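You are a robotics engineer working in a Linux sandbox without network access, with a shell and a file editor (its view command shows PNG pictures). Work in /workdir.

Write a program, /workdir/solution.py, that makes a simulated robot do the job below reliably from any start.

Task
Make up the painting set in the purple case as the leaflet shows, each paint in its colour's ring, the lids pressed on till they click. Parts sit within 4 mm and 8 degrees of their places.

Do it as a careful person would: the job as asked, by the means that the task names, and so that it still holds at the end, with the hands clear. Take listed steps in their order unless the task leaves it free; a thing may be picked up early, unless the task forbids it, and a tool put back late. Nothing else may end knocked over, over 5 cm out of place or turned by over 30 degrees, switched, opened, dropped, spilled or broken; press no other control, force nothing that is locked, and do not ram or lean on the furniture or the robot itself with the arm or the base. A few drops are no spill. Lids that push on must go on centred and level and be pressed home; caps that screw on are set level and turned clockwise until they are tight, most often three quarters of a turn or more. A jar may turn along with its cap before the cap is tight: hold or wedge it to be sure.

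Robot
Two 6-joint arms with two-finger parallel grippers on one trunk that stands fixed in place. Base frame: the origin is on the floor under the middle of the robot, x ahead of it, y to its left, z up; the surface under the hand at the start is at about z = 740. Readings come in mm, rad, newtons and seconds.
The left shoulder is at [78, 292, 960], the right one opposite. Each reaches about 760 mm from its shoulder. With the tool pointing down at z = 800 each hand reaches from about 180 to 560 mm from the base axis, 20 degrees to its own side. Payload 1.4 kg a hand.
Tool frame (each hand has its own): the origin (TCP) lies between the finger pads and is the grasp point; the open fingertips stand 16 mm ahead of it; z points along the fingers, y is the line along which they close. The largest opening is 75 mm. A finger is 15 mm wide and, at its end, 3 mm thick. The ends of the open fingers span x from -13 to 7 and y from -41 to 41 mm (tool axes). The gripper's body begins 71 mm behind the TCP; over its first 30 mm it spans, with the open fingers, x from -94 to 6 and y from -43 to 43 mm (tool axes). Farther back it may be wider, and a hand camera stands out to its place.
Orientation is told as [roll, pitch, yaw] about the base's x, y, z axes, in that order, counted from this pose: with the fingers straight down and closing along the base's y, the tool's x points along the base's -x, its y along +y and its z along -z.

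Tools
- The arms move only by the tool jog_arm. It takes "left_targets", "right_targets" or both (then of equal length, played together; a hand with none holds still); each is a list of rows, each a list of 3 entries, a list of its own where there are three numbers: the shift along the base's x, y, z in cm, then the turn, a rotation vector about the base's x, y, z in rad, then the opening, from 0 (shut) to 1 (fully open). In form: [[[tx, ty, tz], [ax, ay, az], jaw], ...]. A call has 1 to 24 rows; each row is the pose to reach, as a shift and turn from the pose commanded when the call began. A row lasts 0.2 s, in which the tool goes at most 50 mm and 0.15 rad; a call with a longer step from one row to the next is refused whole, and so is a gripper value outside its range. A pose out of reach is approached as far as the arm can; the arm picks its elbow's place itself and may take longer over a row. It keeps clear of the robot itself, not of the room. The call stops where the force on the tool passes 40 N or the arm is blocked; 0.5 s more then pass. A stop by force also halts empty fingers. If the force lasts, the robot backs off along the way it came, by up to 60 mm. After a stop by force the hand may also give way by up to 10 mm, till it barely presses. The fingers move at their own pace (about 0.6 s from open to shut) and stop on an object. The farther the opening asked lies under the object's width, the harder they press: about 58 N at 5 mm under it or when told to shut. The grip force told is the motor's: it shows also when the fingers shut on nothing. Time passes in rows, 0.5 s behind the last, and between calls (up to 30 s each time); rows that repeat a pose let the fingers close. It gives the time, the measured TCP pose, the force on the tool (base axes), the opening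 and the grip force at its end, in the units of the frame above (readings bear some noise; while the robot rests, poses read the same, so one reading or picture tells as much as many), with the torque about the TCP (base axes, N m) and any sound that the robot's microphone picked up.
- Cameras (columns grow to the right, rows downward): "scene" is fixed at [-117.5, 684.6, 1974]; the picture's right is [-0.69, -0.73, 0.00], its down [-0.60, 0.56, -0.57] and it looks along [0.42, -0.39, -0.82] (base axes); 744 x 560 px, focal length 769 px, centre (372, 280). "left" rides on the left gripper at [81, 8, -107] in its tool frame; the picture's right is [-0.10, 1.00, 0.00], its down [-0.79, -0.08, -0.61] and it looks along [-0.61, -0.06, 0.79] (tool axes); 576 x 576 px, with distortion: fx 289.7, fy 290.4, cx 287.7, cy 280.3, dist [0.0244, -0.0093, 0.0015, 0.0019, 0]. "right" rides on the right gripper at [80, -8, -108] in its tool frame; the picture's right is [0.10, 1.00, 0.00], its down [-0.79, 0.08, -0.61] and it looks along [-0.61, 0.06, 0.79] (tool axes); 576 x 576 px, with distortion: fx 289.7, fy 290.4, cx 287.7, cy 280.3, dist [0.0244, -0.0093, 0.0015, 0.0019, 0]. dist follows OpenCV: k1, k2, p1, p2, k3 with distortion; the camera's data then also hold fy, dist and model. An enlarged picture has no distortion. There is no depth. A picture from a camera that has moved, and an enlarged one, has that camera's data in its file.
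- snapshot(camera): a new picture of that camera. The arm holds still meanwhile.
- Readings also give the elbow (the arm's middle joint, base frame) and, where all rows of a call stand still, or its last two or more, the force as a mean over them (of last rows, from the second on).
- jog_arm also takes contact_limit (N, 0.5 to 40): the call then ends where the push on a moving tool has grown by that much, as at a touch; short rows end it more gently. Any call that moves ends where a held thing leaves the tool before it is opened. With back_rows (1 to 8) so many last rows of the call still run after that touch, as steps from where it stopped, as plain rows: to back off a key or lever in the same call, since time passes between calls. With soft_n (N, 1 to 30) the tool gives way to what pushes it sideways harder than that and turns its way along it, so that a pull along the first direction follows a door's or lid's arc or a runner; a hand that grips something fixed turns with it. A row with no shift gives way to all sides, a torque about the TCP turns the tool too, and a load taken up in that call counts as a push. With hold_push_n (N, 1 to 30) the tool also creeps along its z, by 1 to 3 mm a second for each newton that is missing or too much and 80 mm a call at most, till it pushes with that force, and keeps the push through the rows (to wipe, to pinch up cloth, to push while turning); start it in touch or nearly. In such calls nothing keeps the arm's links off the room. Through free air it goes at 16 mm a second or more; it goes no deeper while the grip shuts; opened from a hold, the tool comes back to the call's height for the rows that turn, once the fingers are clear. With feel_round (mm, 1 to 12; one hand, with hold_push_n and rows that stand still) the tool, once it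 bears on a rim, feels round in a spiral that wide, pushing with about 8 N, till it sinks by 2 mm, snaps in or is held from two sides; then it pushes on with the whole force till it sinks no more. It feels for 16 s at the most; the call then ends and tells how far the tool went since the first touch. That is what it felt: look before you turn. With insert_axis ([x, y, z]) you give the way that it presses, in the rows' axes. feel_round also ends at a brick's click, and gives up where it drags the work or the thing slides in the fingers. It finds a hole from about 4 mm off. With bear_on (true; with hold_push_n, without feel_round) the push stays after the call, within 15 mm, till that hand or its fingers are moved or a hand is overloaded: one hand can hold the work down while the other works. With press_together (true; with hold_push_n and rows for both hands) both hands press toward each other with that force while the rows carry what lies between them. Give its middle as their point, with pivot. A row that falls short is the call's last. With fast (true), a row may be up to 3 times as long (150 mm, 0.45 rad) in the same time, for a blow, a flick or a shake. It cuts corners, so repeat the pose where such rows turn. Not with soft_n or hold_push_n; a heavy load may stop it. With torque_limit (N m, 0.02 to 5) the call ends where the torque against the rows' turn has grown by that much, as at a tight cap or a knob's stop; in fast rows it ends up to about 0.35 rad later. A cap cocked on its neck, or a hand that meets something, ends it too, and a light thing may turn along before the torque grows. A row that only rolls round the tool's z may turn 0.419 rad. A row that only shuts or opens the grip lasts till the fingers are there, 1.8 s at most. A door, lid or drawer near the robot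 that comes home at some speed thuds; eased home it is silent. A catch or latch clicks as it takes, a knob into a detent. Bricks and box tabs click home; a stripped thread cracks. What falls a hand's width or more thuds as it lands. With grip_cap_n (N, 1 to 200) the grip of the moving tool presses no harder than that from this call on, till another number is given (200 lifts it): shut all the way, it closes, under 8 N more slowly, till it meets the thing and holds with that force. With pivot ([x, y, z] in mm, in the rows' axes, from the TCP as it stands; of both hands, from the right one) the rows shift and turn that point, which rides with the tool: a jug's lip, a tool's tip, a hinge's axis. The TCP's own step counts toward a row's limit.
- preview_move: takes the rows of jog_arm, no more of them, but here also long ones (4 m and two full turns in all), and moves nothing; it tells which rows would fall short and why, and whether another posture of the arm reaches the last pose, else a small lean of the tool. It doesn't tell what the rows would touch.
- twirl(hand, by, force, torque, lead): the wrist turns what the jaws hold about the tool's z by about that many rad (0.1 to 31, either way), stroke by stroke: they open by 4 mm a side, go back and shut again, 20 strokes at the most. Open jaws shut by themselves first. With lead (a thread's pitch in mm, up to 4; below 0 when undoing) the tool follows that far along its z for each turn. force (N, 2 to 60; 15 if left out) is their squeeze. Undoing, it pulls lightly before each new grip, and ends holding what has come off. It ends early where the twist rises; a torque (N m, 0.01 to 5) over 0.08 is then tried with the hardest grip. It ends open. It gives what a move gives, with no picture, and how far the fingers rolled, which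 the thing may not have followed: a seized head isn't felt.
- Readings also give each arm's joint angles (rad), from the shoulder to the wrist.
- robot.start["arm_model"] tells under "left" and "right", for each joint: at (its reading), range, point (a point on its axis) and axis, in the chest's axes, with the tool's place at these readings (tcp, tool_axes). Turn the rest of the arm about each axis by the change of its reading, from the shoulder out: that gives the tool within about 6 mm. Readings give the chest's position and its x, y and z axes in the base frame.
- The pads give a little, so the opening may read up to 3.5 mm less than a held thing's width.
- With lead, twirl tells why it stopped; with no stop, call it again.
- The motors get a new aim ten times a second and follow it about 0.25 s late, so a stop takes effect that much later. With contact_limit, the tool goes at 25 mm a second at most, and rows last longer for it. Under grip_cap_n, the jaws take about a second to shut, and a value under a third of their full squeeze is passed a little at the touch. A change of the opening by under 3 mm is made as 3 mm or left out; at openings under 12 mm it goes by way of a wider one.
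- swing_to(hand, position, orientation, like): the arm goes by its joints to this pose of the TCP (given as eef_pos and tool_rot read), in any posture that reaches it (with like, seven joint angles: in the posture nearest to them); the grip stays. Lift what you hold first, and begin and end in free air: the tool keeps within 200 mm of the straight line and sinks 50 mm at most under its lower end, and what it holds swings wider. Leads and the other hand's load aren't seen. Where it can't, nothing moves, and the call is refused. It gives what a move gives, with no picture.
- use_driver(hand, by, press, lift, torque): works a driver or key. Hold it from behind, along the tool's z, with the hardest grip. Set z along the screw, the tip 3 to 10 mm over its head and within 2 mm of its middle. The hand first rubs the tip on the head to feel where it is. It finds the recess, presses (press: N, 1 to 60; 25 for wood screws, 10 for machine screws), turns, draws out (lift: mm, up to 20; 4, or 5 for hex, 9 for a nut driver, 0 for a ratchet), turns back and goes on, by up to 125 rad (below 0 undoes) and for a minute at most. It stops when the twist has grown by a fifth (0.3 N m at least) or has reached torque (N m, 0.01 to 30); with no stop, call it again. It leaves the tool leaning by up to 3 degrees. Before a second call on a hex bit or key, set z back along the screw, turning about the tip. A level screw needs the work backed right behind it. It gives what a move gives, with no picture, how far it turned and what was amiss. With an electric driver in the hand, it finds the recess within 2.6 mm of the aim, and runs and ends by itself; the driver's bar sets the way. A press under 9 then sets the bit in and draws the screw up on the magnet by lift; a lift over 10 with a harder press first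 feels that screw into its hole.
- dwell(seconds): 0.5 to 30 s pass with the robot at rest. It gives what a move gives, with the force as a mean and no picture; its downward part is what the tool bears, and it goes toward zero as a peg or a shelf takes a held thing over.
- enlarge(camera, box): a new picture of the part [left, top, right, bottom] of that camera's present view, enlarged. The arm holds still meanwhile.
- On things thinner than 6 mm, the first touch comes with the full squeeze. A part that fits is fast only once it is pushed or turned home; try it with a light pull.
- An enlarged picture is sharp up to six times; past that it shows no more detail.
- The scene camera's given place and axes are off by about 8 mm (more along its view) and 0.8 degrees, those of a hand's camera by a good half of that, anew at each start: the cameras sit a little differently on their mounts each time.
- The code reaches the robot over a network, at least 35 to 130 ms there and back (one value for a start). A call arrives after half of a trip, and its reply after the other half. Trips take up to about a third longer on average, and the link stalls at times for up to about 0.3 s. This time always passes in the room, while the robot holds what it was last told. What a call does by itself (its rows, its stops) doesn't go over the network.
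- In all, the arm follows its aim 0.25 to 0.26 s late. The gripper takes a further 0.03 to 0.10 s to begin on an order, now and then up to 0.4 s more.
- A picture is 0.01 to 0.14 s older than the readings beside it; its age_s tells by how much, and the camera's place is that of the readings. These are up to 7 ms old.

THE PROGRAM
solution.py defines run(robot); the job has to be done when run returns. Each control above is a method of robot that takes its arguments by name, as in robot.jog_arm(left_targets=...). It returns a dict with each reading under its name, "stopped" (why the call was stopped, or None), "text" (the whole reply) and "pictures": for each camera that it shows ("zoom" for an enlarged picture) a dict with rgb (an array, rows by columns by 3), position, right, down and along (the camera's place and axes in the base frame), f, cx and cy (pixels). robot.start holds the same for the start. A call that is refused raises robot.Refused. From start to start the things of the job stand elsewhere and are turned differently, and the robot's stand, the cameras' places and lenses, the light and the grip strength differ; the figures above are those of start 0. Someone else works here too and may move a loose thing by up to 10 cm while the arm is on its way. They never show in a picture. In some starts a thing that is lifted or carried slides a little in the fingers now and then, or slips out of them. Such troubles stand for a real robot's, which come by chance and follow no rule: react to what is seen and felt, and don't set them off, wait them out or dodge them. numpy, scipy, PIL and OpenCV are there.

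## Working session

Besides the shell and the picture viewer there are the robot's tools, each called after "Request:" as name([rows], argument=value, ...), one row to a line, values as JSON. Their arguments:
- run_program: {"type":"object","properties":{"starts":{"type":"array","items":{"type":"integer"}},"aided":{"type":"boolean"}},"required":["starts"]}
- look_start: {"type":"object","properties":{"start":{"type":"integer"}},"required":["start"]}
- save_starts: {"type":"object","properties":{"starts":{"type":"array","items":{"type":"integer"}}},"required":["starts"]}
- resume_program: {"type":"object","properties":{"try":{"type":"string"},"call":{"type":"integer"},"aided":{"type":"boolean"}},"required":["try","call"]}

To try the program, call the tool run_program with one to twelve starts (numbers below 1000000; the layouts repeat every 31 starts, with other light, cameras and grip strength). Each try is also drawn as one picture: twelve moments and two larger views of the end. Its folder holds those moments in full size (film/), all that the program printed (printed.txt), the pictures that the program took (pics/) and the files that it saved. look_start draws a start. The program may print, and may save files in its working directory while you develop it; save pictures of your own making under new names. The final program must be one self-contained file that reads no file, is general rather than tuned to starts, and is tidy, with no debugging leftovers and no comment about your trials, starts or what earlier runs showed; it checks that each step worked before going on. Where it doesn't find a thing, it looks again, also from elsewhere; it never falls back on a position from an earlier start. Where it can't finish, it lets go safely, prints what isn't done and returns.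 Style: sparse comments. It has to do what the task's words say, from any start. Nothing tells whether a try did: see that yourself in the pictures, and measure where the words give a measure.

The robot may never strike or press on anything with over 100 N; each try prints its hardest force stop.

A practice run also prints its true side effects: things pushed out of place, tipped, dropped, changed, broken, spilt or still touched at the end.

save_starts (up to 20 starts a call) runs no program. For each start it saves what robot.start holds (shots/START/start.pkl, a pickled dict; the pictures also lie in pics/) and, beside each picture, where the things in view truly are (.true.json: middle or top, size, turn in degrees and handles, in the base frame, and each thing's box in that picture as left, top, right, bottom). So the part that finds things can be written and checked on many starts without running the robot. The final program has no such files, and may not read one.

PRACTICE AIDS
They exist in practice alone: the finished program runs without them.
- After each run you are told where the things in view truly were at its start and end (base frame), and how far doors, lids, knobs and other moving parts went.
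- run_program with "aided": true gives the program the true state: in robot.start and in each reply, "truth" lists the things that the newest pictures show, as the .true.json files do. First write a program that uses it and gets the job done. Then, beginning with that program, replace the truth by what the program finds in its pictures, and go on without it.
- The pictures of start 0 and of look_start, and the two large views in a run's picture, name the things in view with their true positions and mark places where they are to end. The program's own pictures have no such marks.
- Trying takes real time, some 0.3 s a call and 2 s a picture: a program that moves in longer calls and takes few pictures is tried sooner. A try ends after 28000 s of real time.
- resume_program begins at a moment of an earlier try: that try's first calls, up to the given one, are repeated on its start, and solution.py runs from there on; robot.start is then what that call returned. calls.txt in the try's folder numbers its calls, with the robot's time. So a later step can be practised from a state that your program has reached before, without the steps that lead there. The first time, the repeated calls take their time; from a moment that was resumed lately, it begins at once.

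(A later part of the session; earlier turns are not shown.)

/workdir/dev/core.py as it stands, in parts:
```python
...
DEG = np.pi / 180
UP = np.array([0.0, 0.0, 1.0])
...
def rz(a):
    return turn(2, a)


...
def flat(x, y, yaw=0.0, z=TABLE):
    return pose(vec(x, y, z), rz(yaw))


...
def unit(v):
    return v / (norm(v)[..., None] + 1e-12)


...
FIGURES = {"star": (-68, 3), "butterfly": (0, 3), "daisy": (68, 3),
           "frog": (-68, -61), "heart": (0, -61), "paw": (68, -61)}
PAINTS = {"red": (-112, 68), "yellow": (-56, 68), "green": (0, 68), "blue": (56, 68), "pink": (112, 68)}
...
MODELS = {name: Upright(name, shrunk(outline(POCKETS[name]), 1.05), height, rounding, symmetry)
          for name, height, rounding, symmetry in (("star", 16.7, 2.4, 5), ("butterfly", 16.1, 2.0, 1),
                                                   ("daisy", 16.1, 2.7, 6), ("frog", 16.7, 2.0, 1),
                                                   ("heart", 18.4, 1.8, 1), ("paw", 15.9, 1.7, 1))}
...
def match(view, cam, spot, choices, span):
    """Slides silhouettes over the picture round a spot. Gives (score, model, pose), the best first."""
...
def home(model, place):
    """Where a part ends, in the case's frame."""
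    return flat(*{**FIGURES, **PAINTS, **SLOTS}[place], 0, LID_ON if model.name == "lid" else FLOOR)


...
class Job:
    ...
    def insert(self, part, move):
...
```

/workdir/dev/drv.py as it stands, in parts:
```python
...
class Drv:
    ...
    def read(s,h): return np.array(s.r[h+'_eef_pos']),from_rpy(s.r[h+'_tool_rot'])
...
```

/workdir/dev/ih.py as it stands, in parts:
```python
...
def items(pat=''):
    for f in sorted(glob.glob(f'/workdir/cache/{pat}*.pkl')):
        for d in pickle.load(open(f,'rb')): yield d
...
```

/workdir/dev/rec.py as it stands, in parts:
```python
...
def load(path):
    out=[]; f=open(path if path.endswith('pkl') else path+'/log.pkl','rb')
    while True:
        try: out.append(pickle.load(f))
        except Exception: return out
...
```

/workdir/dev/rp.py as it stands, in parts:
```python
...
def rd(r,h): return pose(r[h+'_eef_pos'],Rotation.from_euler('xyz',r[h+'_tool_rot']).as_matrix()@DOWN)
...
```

View /tmp/m.png

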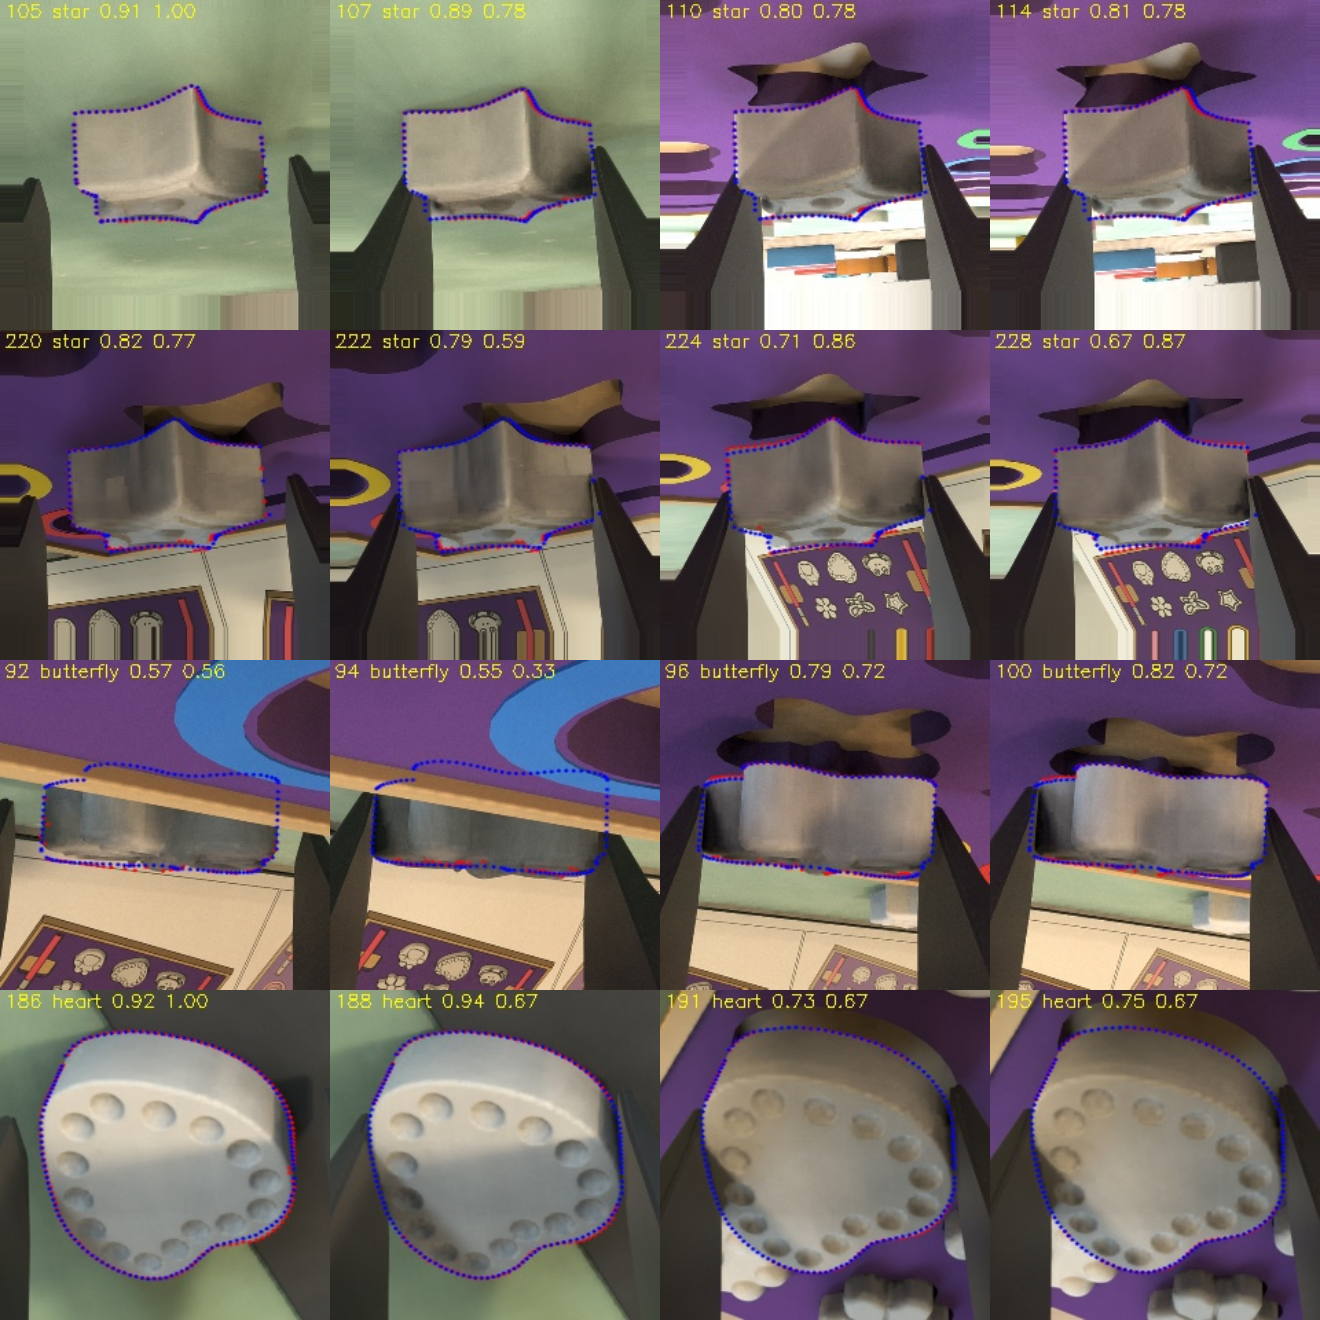

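```bash
cd /workdir && cat > dev/eb.py <<'E'
"""eb.py PREFIX..: believed minus true place of the part after each stroke, along the tool's heading and across"""
import sys,re; sys.path.insert(0,'/workdir/dev')
from rp import *
rows=[]
for p in sys.argv[1:]:
 for d in sorted(glob.glob('/workdir/runs/'+p+'*')):
  L={l['n']:l for l in load(d) if 'call' in l}; notes={}; last={}
  for l in open(d+'/notes.txt'):
    m=re.match(r'\[(\d+)\] PLAN (\w+) \[.*?\] (\w+) ([-\d.]+) (.*) ([\d.]+)',l)
    if m: hand,tilt=m[3],float(m[4])
    m=re.match(r'\[(\d+)\] EDGE (\w+).* end \[(.*?)\]',l)
    if m and m[2] not in('lid','brush'): notes[int(m[1])]=(m[2],hand,tilt,np.array(m[3].split(),float))
  for n in sorted(L):
    for t in L[n]['r'].get('truth') or []: last[t['name']]=dict(t,n=n)
    if n in notes:
        name,hand,tilt,end=notes[n]
        c=[t for k,t in last.items() if 'case' in k][0]; C=flat(*c['centre'][:2],c['yaw']*DEG)
        t=[t for k,t in last.items() if name in k and 'lid' not in k]
        if not t or t[0]['n']!=n or hand+'_eef_pos' not in L[n]['r']: continue
        t=t[0]; G=C@home(MODELS[name],name); T=rd(L[n]['r'],hand); a=unit(np.cross(T[:3,1],UP)); b=np.cross(UP,a)
        off=np.array(t['centre'])-G[:3,3]; off[2]=t['foot_top_z'][0]-756 if t['tilt']<2 else t['centre'][2]-756-MODELS[name].height/2
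        e=end-off; rows.append((name,tilt,end[2]<-3.2,e@a,e@b,e[2],*(off@C[:3,:3])[:2],d.split('/')[-1],n))
pickle.dump(rows,open('/tmp/eb.pkl','wb'))
for name in list(FIGURES)+['pot']:
    r=[x for x in rows if x[0]==name or name=='pot' and x[0] in PAINTS]
    print(name,'seated true off in case frame',np.mean([x[6:8] for x in r if x[2]],0))
    for lo,hi in((0,25),(25,38),(38,61)):
      for ok in (True,False):
        e=np.array([x[3:6] for x in r if lo<=x[1]<hi and x[2]==ok])
        if len(e): print('   tilt',lo,hi,'ok' if ok else 'X ',len(e),'believed-true ahead,side,up',e.mean(0),'sd',e.std(0))
E
python3 dev/eb.py 024 022
```

```text
star seated true off in case frame [-0.3  1.2]
   tilt 0 25 ok 11 believed-true ahead,side,up [ 0.5 -0.3 -0.3] sd [1.9 2.  0.8]
   tilt 0 25 X  11 believed-true ahead,side,up [ 1.8 -2.9 -0.6] sd [1.1 1.6 0.9]
   tilt 25 38 ok 4 believed-true ahead,side,up [-2.3 -1.4  1.3] sd [1.5 1.1 1. ]
   tilt 38 61 ok 5 believed-true ahead,side,up [-4.9 -1.3 -2.3] sd [9.7 7.1 7.2]
   tilt 38 61 X  20 believed-true ahead,side,up [-4.4  2.   1.4] sd [4.  2.6 4.4]
butterfly seated true off in case frame [-1.3 -1.4]
   tilt 0 25 ok 8 believed-true ahead,side,up [ 0.3 -0.8  0.5] sd [1.4 2.2 0.4]
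   tilt 0 25 X  1 believed-true ahead,side,up [-2.5  0.2  0.5] sd [0. 0. 0.]
   tilt 25 38 ok 6 believed-true ahead,side,up [-0.6 -1.1  0.5] sd [2.4 1.4 1.2]
   tilt 25 38 X  1 believed-true ahead,side,up [ 0.3 -2.4  0.8] sd [0. 0. 0.]
   tilt 38 61 ok 5 believed-true ahead,side,up [ 0.2 -0.2 -0.2] sd [1.5 1.1 0.9]
   tilt 38 61 X  8 believed-true ahead,side,up [ 1.6 -1.9 -0.7] sd [1.9 2.5 0.8]
daisy seated true off in case frame [0.6 0.1]
   tilt 0 25 ok 8 believed-true ahead,side,up [-1.3 -0.  -0.2] sd [1.5 0.9 0.8]
   tilt 25 38 ok 7 believed-true ahead,side,up [-0.8  1.7  0.3] sd [1.1 1.4 0.8]
   tilt 38 61 ok 5 believed-true ahead,side,up [-1.   1.1 -0.4] sd [0.6 1.3 1. ]
frog seated true off in case frame [0.2 1. ]
   tilt 0 25 ok 13 believed-true ahead,side,up [-0.3 -0.8 -0.4] sd [1.1 1.2 0.7]
   tilt 25 38 ok 4 believed-true ahead,side,up [-0.7  0.3  0.4] sd [1.4 1.7 0.7]
   tilt 25 38 X  3 believed-true ahead,side,up [-2.5  1.2  0.8] sd [0.4 2.4 0.2]
   tilt 38 61 ok 3 believed-true ahead,side,up [-1.8  0.7  0.4] sd [1.3 0.6 0.7]
   tilt 38 61 X  2 believed-true ahead,side,up [-5.  -0.3 -1.1] sd [2.5 1.  0.7]
heart seated true off in case frame [ 1.7 -1.2]
   tilt 0 25 ok 11 believed-true ahead,side,up [-0.5  0.9  0.5] sd [2.4 1.3 0.6]
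   tilt 0 25 X  5 believed-true ahead,side,up [-0.4  3.2  0.4] sd [0.6 0.8 0.5]
   tilt 25 38 ok 3 believed-true ahead,side,up [-1.6  1.7  0.4] sd [0.8 0.6 0.5]
   tilt 25 38 X  6 believed-true ahead,side,up [-2.7  1.2  0.4] sd [0.6 1.2 0.7]
   tilt 38 61 ok 5 believed-true ahead,side,up [-2.8  0.7  0.4] sd [1.6 1.3 0.4]
paw seated true off in case frame [0.2 0.9]
   tilt 0 25 ok 12 believed-true ahead,side,up [ 0.  -0.7 -0.9] sd [1.  1.  0.8]
   tilt 0 25 X  1 believed-true ahead,side,up [-2.5 -1.8 -1.2] sd [0. 0. 0.]
   tilt 25 38 ok 5 believed-true ahead,side,up [-0.2 -0.5 -1.1] sd [1.7 0.5 0.9]
   tilt 38 61 ok 2 believed-true ahead,side,up [-1.7  0.9 -1. ] sd [1.2 0.6 0.2]
   tilt 38 61 X  1 believed-true ahead,side,up [-0.9  1.2 -0.7] sd [0. 0. 0.]
pot seated true off in case frame [-0.3 -0. ]
   tilt 0 25 ok 30 believed-true ahead,side,up [ 0.6 -0.4 -0.8] sd [1.3 1.5 0.7]
   tilt 25 38 ok 38 believed-true ahead,side,up [ 0.5 -1.  -0.5] sd [1.3 1.1 0.5]
   tilt 38 61 ok 30 believed-true ahead,side,up [ 1.  -0.6 -0.1] sd [1.4 1.5 0.9]
   tilt 38 61 X  3 believed-true ahead,side,up [ 0.8 -0.4 -1. ] sd [0.8 0.6 0.2]
```

```bash
cd /workdir && python3 - <<'E'
s=open('dev/eb.py').read()
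s=s.replace("off=np.array(t['centre'])-G[:3,3];","rim=MODELS[name].rim; mid=(rim.max(0)+rim.min(0))/2; off=np.array(t['centre'])-rz(t['yaw']*DEG)@[*mid,0]-G[:3,3];")
open('dev/eb.py','w').write(s)
E
python3 dev/eb.py 024 022; sed -n 1,140p src/36_parts.py
```

```text
star seated true off in case frame [-0.4  0.7]
   tilt 0 25 ok 11 believed-true ahead,side,up [ 0.5  0.3 -0.3] sd [1.2 1.4 0.8]
   tilt 0 25 X  11 believed-true ahead,side,up [ 1.4 -1.7 -0.6] sd [0.9 0.6 0.9]
   tilt 25 38 ok 4 believed-true ahead,side,up [-2.2 -0.5  1.3] sd [0.9 0.7 1. ]
   tilt 38 61 ok 5 believed-true ahead,side,up [-4.  -1.5 -2.3] sd [9.4 7.3 7.2]
   tilt 38 61 X  20 believed-true ahead,side,up [-3.1  1.1  1.4] sd [4.  2.8 4.4]
butterfly seated true off in case frame [0.1 0. ]
   tilt 0 25 ok 8 believed-true ahead,side,up [ 0.2 -0.4  0.5] sd [1.1 1.3 0.4]
   tilt 0 25 X  1 believed-true ahead,side,up [-2.5 -1.8  0.5] sd [0. 0. 0.]
   tilt 25 38 ok 6 believed-true ahead,side,up [-0.8 -0.1  0.5] sd [1.4 0.3 1.2]
   tilt 25 38 X  1 believed-true ahead,side,up [-0.4 -0.5  0.8] sd [0. 0. 0.]
   tilt 38 61 ok 5 believed-true ahead,side,up [-1.1 -0.1 -0.2] sd [1.4 0.7 0.9]
   tilt 38 61 X  8 believed-true ahead,side,up [ 0.4 -0.3 -0.7] sd [2.1 2.2 0.8]
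daisy seated true off in case frame [0.6 0.1]
   tilt 0 25 ok 8 believed-true ahead,side,up [-1.3 -0.  -0.2] sd [1.5 0.9 0.8]
   tilt 25 38 ok 7 believed-true ahead,side,up [-0.8  1.7  0.3] sd [1.1 1.4 0.8]
   tilt 38 61 ok 5 believed-true ahead,side,up [-1.   1.  -0.4] sd [0.6 1.3 1. ]
frog seated true off in case frame [ 0.2 -0.1]
   tilt 0 25 ok 13 believed-true ahead,side,up [ 0.1 -0.6 -0.4] sd [1.3 1.  0.7]
   tilt 25 38 ok 4 believed-true ahead,side,up [-0.1  0.3  0.4] sd [1.4 1.  0.7]
   tilt 25 38 X  3 believed-true ahead,side,up [-2.   0.9  0.8] sd [0.5 1.5 0.2]
   tilt 38 61 ok 3 believed-true ahead,side,up [-1.   0.3  0.4] sd [1.6 0.9 0.7]
   tilt 38 61 X  2 believed-true ahead,side,up [-4.3 -0.9 -1.1] sd [2.9 0.5 0.7]
heart seated true off in case frame [ 0.4 -0.1]
   tilt 0 25 ok 11 believed-true ahead,side,up [-0.3  0.1  0.5] sd [1.5 1.  0.6]
   tilt 0 25 X  5 believed-true ahead,side,up [-0.1  1.5  0.4] sd [0.6 0.8 0.5]
   tilt 25 38 ok 3 believed-true ahead,side,up [-0.9  0.5  0.4] sd [0.7 0.5 0.5]
   tilt 25 38 X  6 believed-true ahead,side,up [-1.   1.5  0.4] sd [0.6 1.2 0.7]
   tilt 38 61 ok 5 believed-true ahead,side,up [-1.9  0.2  0.4] sd [1.1 0.8 0.4]
paw seated true off in case frame [0.2 0.2]
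   tilt 0 25 ok 12 believed-true ahead,side,up [ 0.2 -0.4 -0.9] sd [1.1 0.8 0.8]
   tilt 0 25 X  1 believed-true ahead,side,up [-1.8 -1.4 -1.2] sd [0. 0. 0.]
   tilt 25 38 ok 5 believed-true ahead,side,up [-0.3  0.2 -1.1] sd [1.5 0.6 0.9]
   tilt 38 61 ok 2 believed-true ahead,side,up [-1.6  1.6 -1. ] sd [1.6 0.6 0.2]
   tilt 38 61 X  1 believed-true ahead,side,up [-0.5  1.9 -0.7] sd [0. 0. 0.]
pot seated true off in case frame [-0.3 -0. ]
   tilt 0 25 ok 30 believed-true ahead,side,up [ 0.6 -0.4 -0.8] sd [1.3 1.5 0.7]
   tilt 25 38 ok 38 believed-true ahead,side,up [ 0.4 -1.  -0.5] sd [1.3 1.1 0.5]
   tilt 38 61 ok 30 believed-true ahead,side,up [ 1.  -0.6 -0.1] sd [1.4 1.5 0.9]
   tilt 38 61 X  3 believed-true ahead,side,up [ 0.8 -0.4 -1. ] sd [0.8 0.6 0.2]


class Upright:
    """A part with upright walls, in its own frame: z from its foot, turned as it lies in the case."""
    GRID = 0.25

    def __init__(self, name, rim, height, rounding, symmetry, colour="white"):
        self.name, self.height, self.rounding, self.symmetry, self.colour = name, height, rounding, symmetry, colour
        self.spin = 0 if symmetry else 2
        self.rim = resample(rim, 1.5)
        self.out = outward(self.rim)
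        self.radius = norm(self.rim).max()
        self.layers = [("wall", lifted(self.rim, z)) for z in np.linspace(0, height - rounding / 2, 7)]
        self.layers.append(("white", self.layers[-1][1]))
        inside = np.zeros((320, 320), np.uint8)
        cv2.fillPoly(inside, [np.round((rim / self.GRID + 159.5) * 16).astype(np.int32)], 1, shift=4)
        self.depth = cv2.distanceTransform(inside, cv2.DIST_L2, 5) * self.GRID

    def blocks(self, P, eye):
        """Whether the lines of sight through the points P pass through the part."""
        z = np.linspace(0.1, self.height - 0.1, 40)
        d = P - eye
        d[:, 2] = np.minimum(d[:, 2], -0.05 * norm(d[:, :2]))
        xy = P[:, None, :2] + d[:, None, :2] * ((z - P[:, 2:]) / d[:, 2:])[..., None]
        inset = self.rounding - np.sqrt(self.rounding ** 2 - np.maximum(z - self.height + self.rounding, 0) ** 2)
        return (sample(self.depth, xy / self.GRID + 159.5) > inset + 0.3).any(1)

    def edges(self, eye):
        """The outline as seen from eye: points, tangents, inward directions and the colours inside."""
        N = lifted(self.out, 0)
        along, r = np.cross(UP, N), self.rounding
        centre = lifted(self.rim, self.height - r) - r * N
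        ray = unit(centre - eye)
        away = (ray * N).sum(1)
        top = unit(N * abs(ray[:, 2:]) + UP * abs(away)[:, None])
        near = away < 0
        P = np.where(near[:, None], lifted(self.rim, 0), centre + r * top)
        N = np.where(near[:, None], unit(N - UP), top)
        grazing = np.flatnonzero(near != np.roll(near, 1))
        for z in np.arange(2, self.height - r, 1.5):
            P = np.r_[P, lifted(self.rim[grazing], z)]
            N, along = np.r_[N, lifted(self.out[grazing], 0)], np.r_[along, np.tile(UP, (len(grazing), 1))]
        free = ~self.blocks(P + 0.6 * N, eye)
        return P[free], along[free], -N[free], np.zeros((free.sum(), 3))

    def creases(self, eye):
        return self.edges(eye)[:2]


class Pot(Upright):
    LABEL, NECK, MOUTH, PAINT = 0.9, 21.0, 13.33, 27.7

    def __init__(self, colour):
        super().__init__(colour, circle(15, 96), 30.0, 1.6, 0, colour)
        hue = "red" if colour == "pink" else colour
        self.layers = [(hue if z < self.NECK else "wall", lifted(self.rim, z)) for z in (0, 7, 14, 20, 21, 25, 30)]
        self.layers += [("white", lifted(self.rim, 30)), (hue, lifted(circle(12.8), 29.3))]

    def edges(self, eye):
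        P, along, inward, tints = super().edges(eye)
        P[:, 2] = np.maximum(P[:, 2], self.LABEL)
        tints[P[:, 2] < self.NECK] = TINT[self.colour]
        N = lifted(circle(1, 56), 0)
        facing = (N * unit(eye * [1, 1, 0])).sum(1)
        band = (facing > 0.3) & (norm(eye[:2]) > 0.2 * eye[2])
        mouth = N * self.MOUTH + UP * np.where(facing > 0, 30, self.PAINT)[:, None]
        steep = eye[2] - 30 > np.where(facing > 0, 0.1, 0.6) * norm(eye[:2])
        more = np.r_[(N * 15 + UP * self.NECK)[band], mouth[steep]]
        around = np.cross(UP, unit(more * [1, 1, 0]))
        into = np.where(more[:, 2:] == self.NECK, -UP, np.cross(UP, around))
        return (np.r_[P, more], np.r_[along, around], np.r_[inward, into],
                np.r_[tints, np.tile(TINT[self.colour], (len(more), 1))])

    def creases(self, eye):
        P, along = turned_lines(eye, 15, (self.LABEL, self.NECK, 29), ((14.1, 30), (self.MOUTH, 30)))
        paint = lifted(circle(self.MOUTH, 72), self.PAINT)
        paint = paint[norm((paint + (eye - paint) * (30 - self.PAINT) / max(eye[2] - self.PAINT, 1))[:, :2]) < self.MOUTH - 0.5]
        return np.r_[P, paint], np.r_[along, unit(np.cross(UP, paint))]


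class Lid(Upright):
    def __init__(self):
        super().__init__("lid", circle(17.5, 96), 11.7, 1.3, 0)


def turned_lines(eye, radius, levels, on_top):
    """The lines on a round part that show from eye, as points and tangents."""
    N = lifted(circle(1, 72), 0)
    near = N[N @ unit(eye * [1, 1, 0]) > 0.35]
    rings = [near * radius + z * UP for z in levels] + [N * r + z * UP for r, z in on_top if eye[2] > z + 8]
    P = np.concatenate(rings)
    turn_off = np.arccos(min(radius / norm(eye[:2]), 1))
    z = np.arange(levels[0] + 1, levels[-1], 1.0)
    sides = np.concatenate([radius * rz(a) @ unit(eye * [1, 1, 0]) + z[:, None] * UP for a in (turn_off, -turn_off)])
    return np.r_[P, sides], np.r_[unit(np.cross(UP, P)), np.tile(UP, (len(sides), 1))]


class Brush:
    """Lies along y with its bristles ahead."""
    name, symmetry, spin, height, radius = "brush", 1, 1, 10.0, 63.0
    END, FERRULE, BRISTLES, TIP = -62.5, 27.5, 44.5, 62.5

    def __init__(self):
        self.rim = resample(np.array([[5, self.END], [5, self.TIP], [-5, self.TIP], [-5, self.END]]), 2.5)
        self.out = outward(self.rim)
        spans = (("red", self.END, self.FERRULE), ("grey", self.FERRULE, self.BRISTLES), ("tan", self.BRISTLES, 60))
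        self.layers = [(hue, np.array([[w, a, z], [w, b, z], [-w, b, z], [-w, a, z]]))
                       for w, z in ((3.5, 1.5), (5, 5), (3.5, 8.5)) for hue, a, b in spans]

    def edges(self, eye):
        axis = np.array([0.0, 1.0, 0.0])
        y = np.arange(self.END + 2, self.FERRULE - 1, 2.0)
        centre = vec(0, np.r_[y, y], 5)
        N = unit(np.cross(centre - eye, axis)) * np.repeat([1, -1], len(y))[:, None]
        parts = [(centre + 5 * N, np.tile(axis, (len(N), 1)), -N)]
        ring = np.insert(circle(1, 40), 1, 0, axis=1)
        facing = ring @ unit((eye - [0, 0, 5]) * [1, 0, 1])
        for y, inward, shown in ((self.FERRULE, -axis, facing > 0.3),
                                 (self.END, axis, facing * np.sign(eye[1] - self.END) > 0.3)):
            parts.append((5 * ring[shown] + [0, y, 5], np.cross(ring[shown], axis), np.tile(inward, (shown.sum(), 1))))
        P, along, inward = [np.concatenate(p) for p in zip(*parts)]
        return P, along, inward, np.tile(TINT["handle"], (len(P), 1))

    def creases(self, eye):
        return self.edges(eye)[:2]

    def head_shows(self, view, cam, T):
        """How much the ferrule and the bristles stand out from what lies beside them."""
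        centre = apply(T, vec(0, np.arange(self.FERRULE + 3, self.TIP - 6), 5))
        aside = 8 * unit(np.cross(centre - cam[:3, 3], T[:3, 1]))
        u = view.project(cam, np.array([centre, centre + aside, centre - aside]))
        logs = sample(view.log, u)
        return (norm(logs[1:] - logs[0]).min(0).clip(0, 0.4) * view.shows(u).all(0)).mean()

    def right_way_round(self, view, cam, T):
        other = T @ flat(0, self.END + self.FERRULE, np.pi, 0)
        return max(T, other, key=lambda S: self.head_shows(view, cam, S))


class Sunk:
```

```bash
cd /workdir && sed -n 140,353p src/36_parts.py
```

```text
class Sunk:
    """A part of which only what stands above a level shows."""

    def __init__(self, model, depth):
        self.whole, self.depth, self.name, self.spin, self.height = model, depth, model.name, model.spin, model.height

    def edges(self, eye):
        return self.above(self.whole.edges(eye))

    def creases(self, eye):
        return self.above(self.whole.creases(eye))

    def above(self, lines):
        return [a[lines[0][:, 2] > self.depth] for a in lines]


def shrunk(P, by):
    P = resample(P, 0.5)
    Q = P - by * outward(P)
    return Q[norm(Q[:, None] - P).min(1) > by - 0.03]


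MODELS = {name: Upright(name, shrunk(outline(POCKETS[name]), 1.05), height, rounding, symmetry)
          for name, height, rounding, symmetry in (("star", 16.7, 2.4, 5), ("butterfly", 16.1, 2.0, 1),
                                                   ("daisy", 16.1, 2.7, 6), ("frog", 16.7, 2.0, 1),
                                                   ("heart", 18.4, 1.8, 1), ("paw", 15.9, 1.7, 1))}
MODELS.update({colour: Pot(colour) for colour in PAINTS})
MODELS.update(lid=Lid(), brush=Brush())


def off_white(logs, white):
    d = logs - white
    return np.hypot(greenness(d), 0.25 * (d[..., 0] - d[..., 2]))


def hue_maps(logs, white):
    """For each hue, from -1 to 1, how much the pixels look like it."""
    c, light = chroma(logs - white), (logs - white).mean(-1)
    plain = (0.085 - off_white(logs, white)) / 0.04
    maps = {"white": np.minimum(plain, (light + 0.95) / 0.15), "grey": plain + 0.5,
            "tan": np.minimum((c[..., 0] - c[..., 2] - 0.12) / 0.1, (c[..., 0] - c[..., 1] + 0.02) / 0.03)}
    maps["wall"] = np.maximum(maps["white"], np.minimum(maps["tan"], (0.6 - c[..., 0] + c[..., 2]) / 0.1).clip(-1, 0.5))
    for hue, tint, least in (("red", "handle", 0.2), ("yellow", "yellow", 0.6), ("green", "green", 0.33),
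                             ("blue", "blue", 0.3)):
        amount = c @ unit(TINT[tint])
        maps[hue] = np.minimum((amount - least) / 0.08, (amount / (norm(c) + 1e-6) - 0.82) / 0.06)
    return {hue: m.clip(-1, 1).astype(np.float32) for hue, m in maps.items()}


def match(view, cam, spot, choices, span):
    """Slides silhouettes over the picture round a spot. Gives (score, model, pose), the best first."""
    middle = np.r_[spot[:2], spot[2] + 8]
    centre, scale = view.project(cam, middle), view.f / max((middle - cam[:3, 3]) @ cam[:3, 2], 30)
    half = int(max(model.radius for model, _ in choices) * 1.25 + 14)
    steps = np.arange(-half - span, half + span + 1)
    u = centre + scale * vec(*np.meshgrid(steps, steps))
    shown = view.shows(u)
    maps = {hue: m * shown for hue, m in hue_maps(sample(view.log, u), view.white).items()}
    found = []
    for model, yaw in choices:
        T = flat(*spot[:2], yaw, spot[2])
        hues = sorted({hue for hue, _ in model.layers})
        drawn = np.zeros((2 * half + 1, 2 * half + 1), np.uint8)
        for hue, P in model.layers:
            corners = ((view.project(cam, apply(T, P)) - centre) / scale + half).clip(-999, 999)
            cv2.fillPoly(drawn, [np.round(corners * 8).astype(np.int32)], hues.index(hue) + 1, shift=3)
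        score = sum(cv2.matchTemplate(maps[hue], (drawn == i + 1).astype(np.float32), cv2.TM_CCORR)
                    for i, hue in enumerate(hues))
        _, best, _, at = cv2.minMaxLoc(score)
        T[:2, 3] = view.ground(cam, centre + scale * (np.array(at) - span), middle[2])[:2]
        found.append((best, model, T))
    return sorted(found, key=lambda f: -f[0])


class Fit:
    """A part's pose fitted to its edges in a picture, with the share of the visible edge that agrees."""

    def __init__(self, view, cam, model, guess, prior, reaches=(4, 2.5, 1.5, 1), start=None):
        self.model, self.pose = model, guess if start is None else start
        self.share, self.shown, self.crisp = 0.0, 0.0, 0.0
        self.points = np.zeros((0, 2))  # dev
        scale = view.f / max((guess[:3, 3] - cam[:3, 3]) @ cam[:3, 2], 30)
        axis = np.r_[0, 0, 0, guess[:3, model.spin]] * bool(model.spin)
        self.guess, self.prior, self.unspun = guess, prior, 1e6 * np.outer(axis, axis)
        prior = prior + self.unspun
        for reach in reaches:
            eye = inv(self.pose) @ cam
            P, along, inward, tints = model.edges(eye[:3, 3])
            u, n = view.normals(eye, P, along, inward)
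            shown = view.shows(u) & view.shows(u - 3 * n)
            if shown.sum() < 12:
                self.share = 0.0
                return
            P, u, n, tints = apply(self.pose, P[shown]), u[shown], n[shown], tints[shown]
            pixels = max(round(reach * scale), 3)
            offset, strength, _, _ = scan(view, u, n, pixels, lambda c: self.likeness(c, tints, view.white))
            ok = (strength > 0.025) & view.shows(u + (offset[:, None] - 2) * n)
            g = view.slopes(cam, P[ok], n[ok])
            x, _, r = robust_step(np.c_[g, np.cross(P[ok] - self.pose[:3, 3], g)], offset[ok], prior,
                                  between(self.pose, guess), max(0.6, 0.25 * scale, pixels / 5))
            self.pose = nudged(self.pose, x)
            self.share = np.exp(-0.5 * (r / max(0.8, 0.45 * scale)) ** 2).sum() / len(u)
            self.shown = shown.mean()
            self.points = u[ok] + offset[ok, None] * n[ok]  # dev

    def sharpen(self, view, cam, prior=None):
        """Moves the pose onto the sharpest lines nearby, trying several distances from the camera."""
        prior = (self.prior if prior is None else prior) + self.unspun
        for ranges in ((0, -1.5, 1.5, -3, 3, -5, 5), (0,)):
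            eye, middle = inv(self.pose) @ cam, apply(self.pose, UP * self.model.height / 2)
            scale = view.f / ((middle - cam[:3, 3]) @ cam[:3, 2])
            P, along = self.model.creases(eye[:3, 3])
            u, n = view.normals(eye, P, along, along)
            shown = view.shows(u)
            if shown.sum() < 12:
                return self
            P, u, n = apply(self.pose, P[shown]), u[shown], n[shown]
            offsets, weights = ridges(view, u, n, max(1.1 * scale, 3))
            g = view.slopes(cam, P, n)
            J = np.c_[g, np.cross(P - self.pose[:3, 3], g)]
            pull, tries = between(self.pose, self.guess), []
            for further in ranges:
                x = np.r_[further * unit(middle - cam[:3, 3]), 0, 0, 0]
                for spread in np.maximum(scale * np.array([0.22, 0.15, 0.1, 0.07, 0.07, 0.07]), 0.5):
                    near = weights * np.exp(-0.5 * ((offsets - (J @ x)[:, None]) / spread) ** 2)
                    w = near / (near.sum(1, keepdims=True) + 0.15) / (2 * spread) ** 2
                    x = np.linalg.solve(J.T @ (J * w.sum(1)[:, None]) + prior, J.T @ (w * offsets).sum(1) + prior @ pull)
                tries.append((np.log1p(near.sum(1) / 0.15).sum() / 4 - 0.5 * (x - pull) @ prior @ (x - pull), x))
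            x = max(tries, key=lambda t: t[0])[1]
            self.pose = nudged(self.pose, x)
            self.crisp = (weights * np.exp(-0.5 * ((offsets - (J @ x)[:, None]) / max(0.2 * scale, 0.7)) ** 2)).max(1).mean()
        return self

    @staticmethod
    def likeness(logs, tints, white):
        pale = 0.3 * np.minimum((logs - white).mean(-1) + 0.7, 0) - np.minimum(off_white(logs, white), 0.3)
        coloured = 0.4 * ((logs - white) * unit(tints)[:, None]).sum(-1)
        return np.where(tints.any(1)[:, None], coloured, pale)


LYING = stiffness([15, 15, 3], [1.5, 1.5, 15])
ASKEW = stiffness([15, 15, 4], [9, 9, 15])
FAR_OFF = stiffness([15, 15, 0.1], [0.5, 0.5, 15])


def paint_of(view, cam, T):
    """Tells red from pink by the deepest colour, as glare pales the paint."""
    side = 15 * unit((cam[:3, 3] - T[:3, 3]) * [1, 1, 0])
    depth = 0
    for P in (lifted(circle(7, 12), 28), np.array([rz(a) @ side + z * UP for a in (-0.5, 0, 0.5) for z in (8, 12, 16)])):
        u = view.project(cam, T[:3, 3] + P)
        logs = sample(view.log, u[None])[0]
        depth = max(depth, np.median((logs[:, 0] - logs[:, 1]) * view.shows(u)))
    return "red" if depth > 0.92 else "pink"


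def best_fit(view, cam, spot, choices, span, prior, tries=4):
    view = view.about(cam, spot, 70)
    fits, found = [], match(view, cam, spot, choices, span)
    for score, model, T in found:
        if score < max(60, 0.7 * found[0][0]) or len(fits) == tries:
            break
        period = 2 * np.pi / max(model.symmetry, 1)
        if not any(f.model is model and abs(wrap(yaw_of(f.pose) - yaw_of(T), period)) < 16 * DEG for f in fits):
            fits.append(Fit(view, cam, model, T, prior))
            fits[-1].merit = fits[-1].share + 0.5 * score / found[0][0]
    best = max(fits, key=lambda f: f.merit, default=None)
    if best is None or best.share < 0.6 or best.shown < 0.5:
        return None
    if best.model.name in ("red", "pink"):
        best.model = MODELS[paint_of(view, cam, best.pose)]
    if best.model.name == "brush":
        best.pose = best.model.right_way_round(view, cam, best.pose)
    return best


def turns_of(model):
    period = 360 / model.symmetry if model.symmetry else 1
    return [(model, a * DEG) for a in np.arange(0, period, 12)]


UPRIGHTS = [c for name, model in MODELS.items() if name not in ("pink", "brush") for c in turns_of(model)]


def detect(view, cam, low, high, skip, fit_at):
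    """All the parts that show between two corners of the table, but for spots that `skip` turns down."""
    step = 2.0
    logs, shown, P = view.plan_view(cam, TABLE + 14, low, high, step)
    maps = {hue: np.where(shown, m, -1).astype(np.float32) for hue, m in hue_maps(logs, view.white).items()}
    reach = norm(vec(*np.mgrid[-30:31, -30:31])) * step
    disc, ring = [m.astype(np.float32) / m.sum() for m in (reach <= 11, abs(reach - 52) < 8)]
    thing = cv2.filter2D(np.max([maps[hue] for hue in ("white", "red", "yellow", "green", "blue")], 0), -1, disc)
    bare = shown & (table_green(logs) | (logs.mean(-1) < view.light - 0.8))
    thing[cv2.filter2D(bare.astype(np.float32), -1, ring) < 0.25 * cv2.filter2D(shown.astype(np.float32), -1, ring)] = -1
    thing = cv2.GaussianBlur(thing, (0, 0), 3)
    fits = []
    for _ in range(40):
        i = np.unravel_index(thing.argmax(), thing.shape)
        if thing[i] < 0.25:
            break
        fit = None if skip(P[i]) else fit_at(view, P[i][:2], UPRIGHTS, 16)
        thing[norm(P - P[i]) < 22] = -1
        if fit and not any(norm(f.pose[:2, 3] - fit.pose[:2, 3]) < 20 for f in fits):
            fits.append(fit)
            thing[norm(P[..., :2] - fit.pose[:2, 3]) < fit.model.radius + 6] = -1
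    count, labels = cv2.connectedComponents((maps["red"] > 0).astype(np.uint8))
    for label in range(1, count):
        points = P[labels == label]
        if 80 < len(points) < 600 and not skip(points.mean(0)):
            middle, (w, h), angle = cv2.minAreaRect(points[:, :2].astype(np.float32))
            if max(w, h) > 50 and min(w, h) < 35:
                yaw = angle * DEG + (w > h) * np.pi / 2
                fits.append(fit_at(view, np.array(middle), [(MODELS["brush"], yaw + a) for a in (0, np.pi)], 35))
    return [f for f in fits if f]
```

```bash
cd /workdir && sed -n 40,145p src/30_case.py; cat src/20_view.py
```

```text
    def purple(self, P, eye):
        """Whether the foam is what shows at the points P of its top, seen from eye."""
        below = P + (P - eye) * (FOAM - FLOOR) / (eye[2] - FOAM)
        ok = (abs(P[..., :2]) < [154, 98]).all(-1)
        ok &= (self.depth_in_hole(P) == 0) | (self.depth_in_hole(below) == 0)
        for c in PAINTS.values():
            ok &= abs(norm(P[..., :2] - c) - 19) > 3
        return ok

    def edges(self, eye, filled):
        """The foam's borders that show from eye: points, directions into the foam, colours beyond."""
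        parts = [(lifted(circle(22, 40) + c, RING), circle(1, 40), k) for k, c in PAINTS.items()]
        for axis, half, length in ((0, 154, 98), (1, 98, 154)):
            for sign in (-1, 1):
                P = np.zeros((length // 2, 2))
                P[:, axis], P[:, 1 - axis] = sign * half, np.linspace(4 - length, length - 4, len(P))
                N = np.zeros_like(P)
                N[:, axis] = -sign
                parts.append((lifted(P, RIM if eye[axis] * sign > half else FOAM), N, "wood"))
        for name, (P, N) in self.lips.items():
            if name in filled or name in PAINTS:
                continue
            far = ((P - eye[:2]) * N).sum(1) > 0
            z = np.where(far, FLOOR, FOAM)
            other = lifted(P, z) + (lifted(P, z) - eye) * ((FOAM + FLOOR - 2 * z) / (z - eye[2]))[:, None]
            ok = self.depth_in_hole(other - lifted(N, 0)) > 1
            parts.append((lifted(P, z)[ok], N[ok], "wood"))
        return (np.concatenate([p[0] for p in parts]), lifted(np.concatenate([p[1] for p in parts]), 0),
                np.concatenate([np.tile(TINT[p[2]], (len(p[0]), 1)) for p in parts]))


CASE = CaseModel()


def align_case_roughly(view, cam, prior):
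    """Brings the camera's pose in the case's frame near by matching blurred maps of purple."""
    seen = np.clip((purpleness(view.log) - 0.12) / 0.16, 0, 1).astype(np.float32)
    first = cam
    X, Y = np.meshgrid(np.arange(-210, 211, 3.0), np.arange(-156, 157, 3.0))
    P = np.stack([X, Y, np.full_like(X, FOAM)], -1)
    for blur in (7, 7, 7, 4, 4, 4, 4, 2.5, 2.5, 2.5, 1.5, 1.5):
        u = view.project(cam, P)
        ok = view.shows(u).astype(np.float32)
        if ok.sum() < 300:
            break
        cover = cv2.GaussianBlur(ok, (0, 0), blur) + 1e-3
        have, want = [cv2.GaussianBlur(m * ok, (0, 0), blur) / cover
                      for m in (sample(seen, u), CASE.purple(P, cam[:3, 3]).astype(np.float32))]
        gy, gx = np.gradient((have + want) / 2, 3.0)
        use = (ok > 0) & (cover > 0.5)
        d = P[use] - cam[:3, 3]
        g = np.c_[gx[use], gy[use], -(gx[use] * d[:, 0] + gy[use] * d[:, 1]) / d[:, 2]]
        x = robust_step(np.c_[g, np.cross(d, g)], (have - want)[use], prior * blur ** 2,
                        between(cam, first), 0.2)[0]
        cam = nudged(cam, x)
    return cam


def align_case(view, cam, prior, filled=(), reaches=(9, 6, 4, 3), start=None):
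    """Fits the camera's pose in the case's frame to the foam's borders.

    Gives the pose, its information matrix, and the count and share of the border points that agree."""
    first, H, good, share = cam, np.zeros((6, 6)), 0, 0.0
    cam = cam if start is None else start
    for reach in reaches:
        P, N, beyond = CASE.edges(cam[:3, 3], filled)
        u, n = view.normals(cam, P, np.cross(UP, N), N)
        shown = view.shows(u) & view.shows(u + 3 * n) & view.shows(u - 3 * n)
        if shown.sum() < 20:
            return cam, H, 0, 0.0
        P, u, n, beyond = P[shown], u[shown], n[shown], beyond[shown]
        change = unit(TINT["foam"] - beyond)
        offset, strength, before, behind = scan(view, u, n, reach, lambda c: (c * change[:, None]).sum(2))
        ok = (strength > 0.1) & (purpleness(behind) > 0.08)
        ok &= (unit(chroma(before)) * unit(beyond)).sum(1) > 0.3
        if ok.sum() < 20:
            return cam, H, 0, 0.0
        g = view.slopes(cam, P[ok], n[ok])
        x, H, r = robust_step(-np.c_[g, np.cross(P[ok] - cam[:3, 3], g)], offset[ok], prior,
                              between(cam, first), max(0.6, reach / 5))
        cam = nudged(cam, x)
        good = int((abs(r) < 1).sum())
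        share = good / shown.sum()
    return cam, H / 4, good, share


def find_case(view, cam):
    """Searches the whole table; gives the case's pose or None."""
    logs, shown, P = view.plan_view(cam, TABLE + FOAM, (0, -700), (1000, 700), 5.0)
    seen = np.where(shown, np.where(purpleness(logs) > 0.2, 1, -1), 0).astype(np.float32)
    grid = vec(*np.meshgrid(np.arange(-210, 211, 5.0), np.arange(-210, 211, 5.0)), FOAM)
    guesses = []
    for yaw in np.arange(0, 360, 6) * DEG:
        Q = grid @ rz(yaw)
        template = np.where(CASE.purple(Q, np.array([0, 0, 1e6])), 1, -0.3 * (abs(Q[..., :2]) < [180, 124]).all(-1))
        score = cv2.filter2D(seen, -1, template.astype(np.float32), borderType=cv2.BORDER_CONSTANT)
        guesses.append((score.max(), *P.reshape(-1, 3)[score.argmax(), :2], yaw))
    best, most = None, 0
    for _, x, y, yaw in sorted(guesses, reverse=True)[:2]:
        for case in (flat(x, y, yaw), flat(x, y, yaw + np.pi)):
            eye = align_case_roughly(view, inv(case) @ cam, stiffness(40, 3))
            eye, _, good, share = align_case(view, eye, stiffness(15, 1), reaches=(4, 3, 2))
            if good > max(most, 100) and share > 0.35:
                middle = view.ground(cam, view.project(eye, np.array([[0, 0, FOAM], [100, 0, FOAM]])), TABLE + FOAM)
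                best, most = flat(*middle[0, :2], np.arctan2(*(middle[1] - middle[0])[1::-1])), good
    return best


def given_pose(picture):
    u, _, vt = np.linalg.svd(np.array([picture["right"], picture["down"], picture["along"]]).T)
    return pose(picture["position"], u @ vt)


class View:
    """An undistorted picture. Camera poses are given apart from it, as frame-from-camera."""

    def __init__(self, picture, name=None, white=(5.44, 5.42, 5.34)):
        self.name, self.rgb, self.given = name, picture["rgb"], given_pose(picture)
        self.f = picture["f"]
        self.centre = np.array([picture["cx"], picture["cy"]]) - 0.5
        self.size = np.array(self.rgb.shape[1::-1])
        self.smooth = cv2.GaussianBlur(self.rgb.astype(np.float32), (0, 0), 0.8)
        self.log = np.log(self.smooth + 10)
        self.hidden = np.zeros(self.rgb.shape[:2], np.uint8)
        self.white = white_of(self.log[::4, ::4], white)
        self.light = self.white.mean()

    def about(self, cam, P, radius):
        """A copy whose white has the tint of the light round a point."""
        view = copy.copy(self)
        u = self.project(cam, P + vec(*np.mgrid[-1:1:70j, -1:1:70j], 0) * radius)
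        view.white = self.light + chroma(white_of(sample(self.log, u)[self.shows(u)], self.white))
        return view

    def project(self, cam, P):
        v = (np.asarray(P) - cam[:3, 3]) @ cam[:3, :3]
        return self.f * v[..., :2] / np.maximum(v[..., 2:], 1e-3) + self.centre

    def rays(self, cam, u):
        u = np.asarray(u, float)
        return np.concatenate([(u - self.centre) / self.f, np.ones(u.shape[:-1] + (1,))], -1) @ cam[:3, :3].T

    def ground(self, cam, u, z):
        d = self.rays(cam, u)
        return cam[:3, 3] + d * (z - cam[2, 3]) / np.minimum(d[..., 2:], -1e-3)

    def plan_view(self, cam, z, low, high, step):
        """The log colours on a level grid (rows along y), where they show, and the grid's points."""
        X, Y = np.meshgrid(np.arange(low[0], high[0], step), np.arange(low[1], high[1], step))
        P = vec(X, Y, z)
        u = self.project(cam, P)
        return sample(self.log, u), self.shows(u), P

    def shows(self, u, margin=2):
        ok = ((u > margin) & (u < self.size - 1 - margin)).all(-1)
        i = np.where(ok[..., None], u, 0).astype(int)
        return ok & (self.hidden[i[..., 1], i[..., 0]] == 0)

    def hide(self, u, grow=0, mask=None):
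        mask = self.hidden if mask is None else mask
        hull = cv2.convexHull(np.clip(u, -9000, 9000).round().astype(np.int32))
        cv2.fillConvexPoly(mask, hull, 1)
        if grow:
            cv2.polylines(mask, [hull], True, 1, int(2 * grow) + 1)

    def slopes(self, cam, P, n):
        """How far points move along the picture normals n per unit of their own shift."""
        v = (P - cam[:3, 3]) @ cam[:3, :3]
        g = np.c_[n, -(n * v[:, :2]).sum(1) / v[:, 2]] * self.f / v[:, 2:]
        return g @ cam[:3, :3].T

    def normals(self, cam, P, along, across):
        u = self.project(cam, P)
        t = unit(self.project(cam, P + 0.1 * along) - u)
        n = np.c_[t[:, 1], -t[:, 0]]
        side = ((self.project(cam, P + 0.1 * across) - u) * n).sum(1)
        return u, n * np.where(side < 0, -1, 1)[:, None]


def sample(image, u):
    u = np.clip(u, -1e4, 1e4).astype(np.float32)
    return cv2.remap(image, u[..., 0], u[..., 1], cv2.INTER_LINEAR, borderMode=cv2.BORDER_REPLICATE)


def peak(g, k):
    i = np.arange(len(k))
    k = np.clip(k, 1, g.shape[1] - 2)
    a, b, c = g[i, k - 1], g[i, k], g[i, k + 1]
    return k + np.clip(0.5 * (a - c) / np.minimum(a - 2 * b + c, -1e-9), -1, 1)


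def scan(view, u, n, reach, measure):
    """Along each normal, the place where a measure of the log colour rises most.

    Gives its offset in pixels, its strength and the log colours before and behind it."""
    s = np.arange(-reach - 3, reach + 3.1, 0.5)
    line, beside = u[:, None] + s[None, :, None] * n[:, None], 1.3 * n[:, None, ::-1] * [1, -1]
    values = sum(sample(view.smooth, line + k * beside) for k in (-1, 0, 1)) / 3
    logs = np.log(values + 10)
    level = measure(logs)
    step = (level[:, 6:] - level[:, :-6])[:, 3:-3]
    k = (step * (1 - 0.35 * (s[6:-6] / reach) ** 2)).argmax(1)
    i = np.arange(len(k))
    sharp = norm(values[:, 2:] - values[:, :-2])
    near = abs(np.arange(sharp.shape[1]) - (k + 5)[:, None]) <= 3
    at = peak(sharp, (sharp * near).argmax(1))
    return s[0] + 0.5 * (at + 1), step[i, k], logs[i, k], logs[i, k + 12]


def ridges(view, u, n, reach, most=4):
    """Along each normal, the offsets of the sharpest changes of colour, with weights from 0 to 1."""
    s = np.arange(-reach - 1, reach + 1.1, 0.5)
    line, beside = u[:, None] + s[None, :, None] * n[:, None], 1.3 * n[:, None, ::-1] * [1, -1]
    values = sum(sample(view.smooth, line + k * beside) for k in (-1, 0, 1)) / 3
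    sharp = norm(values[:, 2:] - values[:, :-2])
    tops = np.pad((sharp[:, 1:-1] > sharp[:, 2:]) & (sharp[:, 1:-1] >= sharp[:, :-2]), ((0, 0), (1, 1))) * sharp
    order = np.argsort(-tops, 1)[:, :most]
    strength = np.take_along_axis(tops, order, 1)
    offsets = s[0] + 0.5 * (vec(*[peak(sharp, k) for k in order.T]) + 1)
    return offsets, strength ** 2 / (strength ** 2 + 6 ** 2)


def chroma(logs):
    return logs - logs.mean(-1, keepdims=True)


def greenness(logs):
    return logs[..., 1] - (logs[..., 0] + logs[..., 2]) / 2


def table_green(logs):
    return (abs(greenness(logs) - 0.18) < 0.09) & (logs[..., 1] > logs[..., 0])


def white_of(logs, otherwise):
    """The log colour that white has in the light which falls on the table."""
    table = logs[table_green(logs) & (logs.mean(-1) > 4.3)]
    if len(table) < 1200:
        return np.array(otherwise)
    return np.percentile(table.mean(1), 65) + 0.28 + np.median(chroma(table), 0) + [0.07, -0.11, 0.04]


def purpleness(logs):
    return np.minimum(logs[..., 0], logs[..., 2]) - logs[..., 1]


def robust_step(J, r, prior, pull, scale):
    """One reweighted least-squares step for J x = r, with a prior that pulls toward x = pull."""
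    w = 1 / (1 + (r / (4 * scale)) ** 2)
    for _ in range(5):
        H = J.T @ (J * w[:, None]) / scale ** 2
        x = np.linalg.solve(H + prior, J.T @ (w * r) / scale ** 2 + prior @ pull)
        w = 1 / (1 + ((r - J @ x) / (1.5 * scale)) ** 2) ** 2
    return x, H, r - J @ x


def stiffness(mm, deg):
    return np.diag(1 / np.r_[np.broadcast_to(mm, 3), np.broadcast_to(deg, 3) * DEG] ** 2)
```

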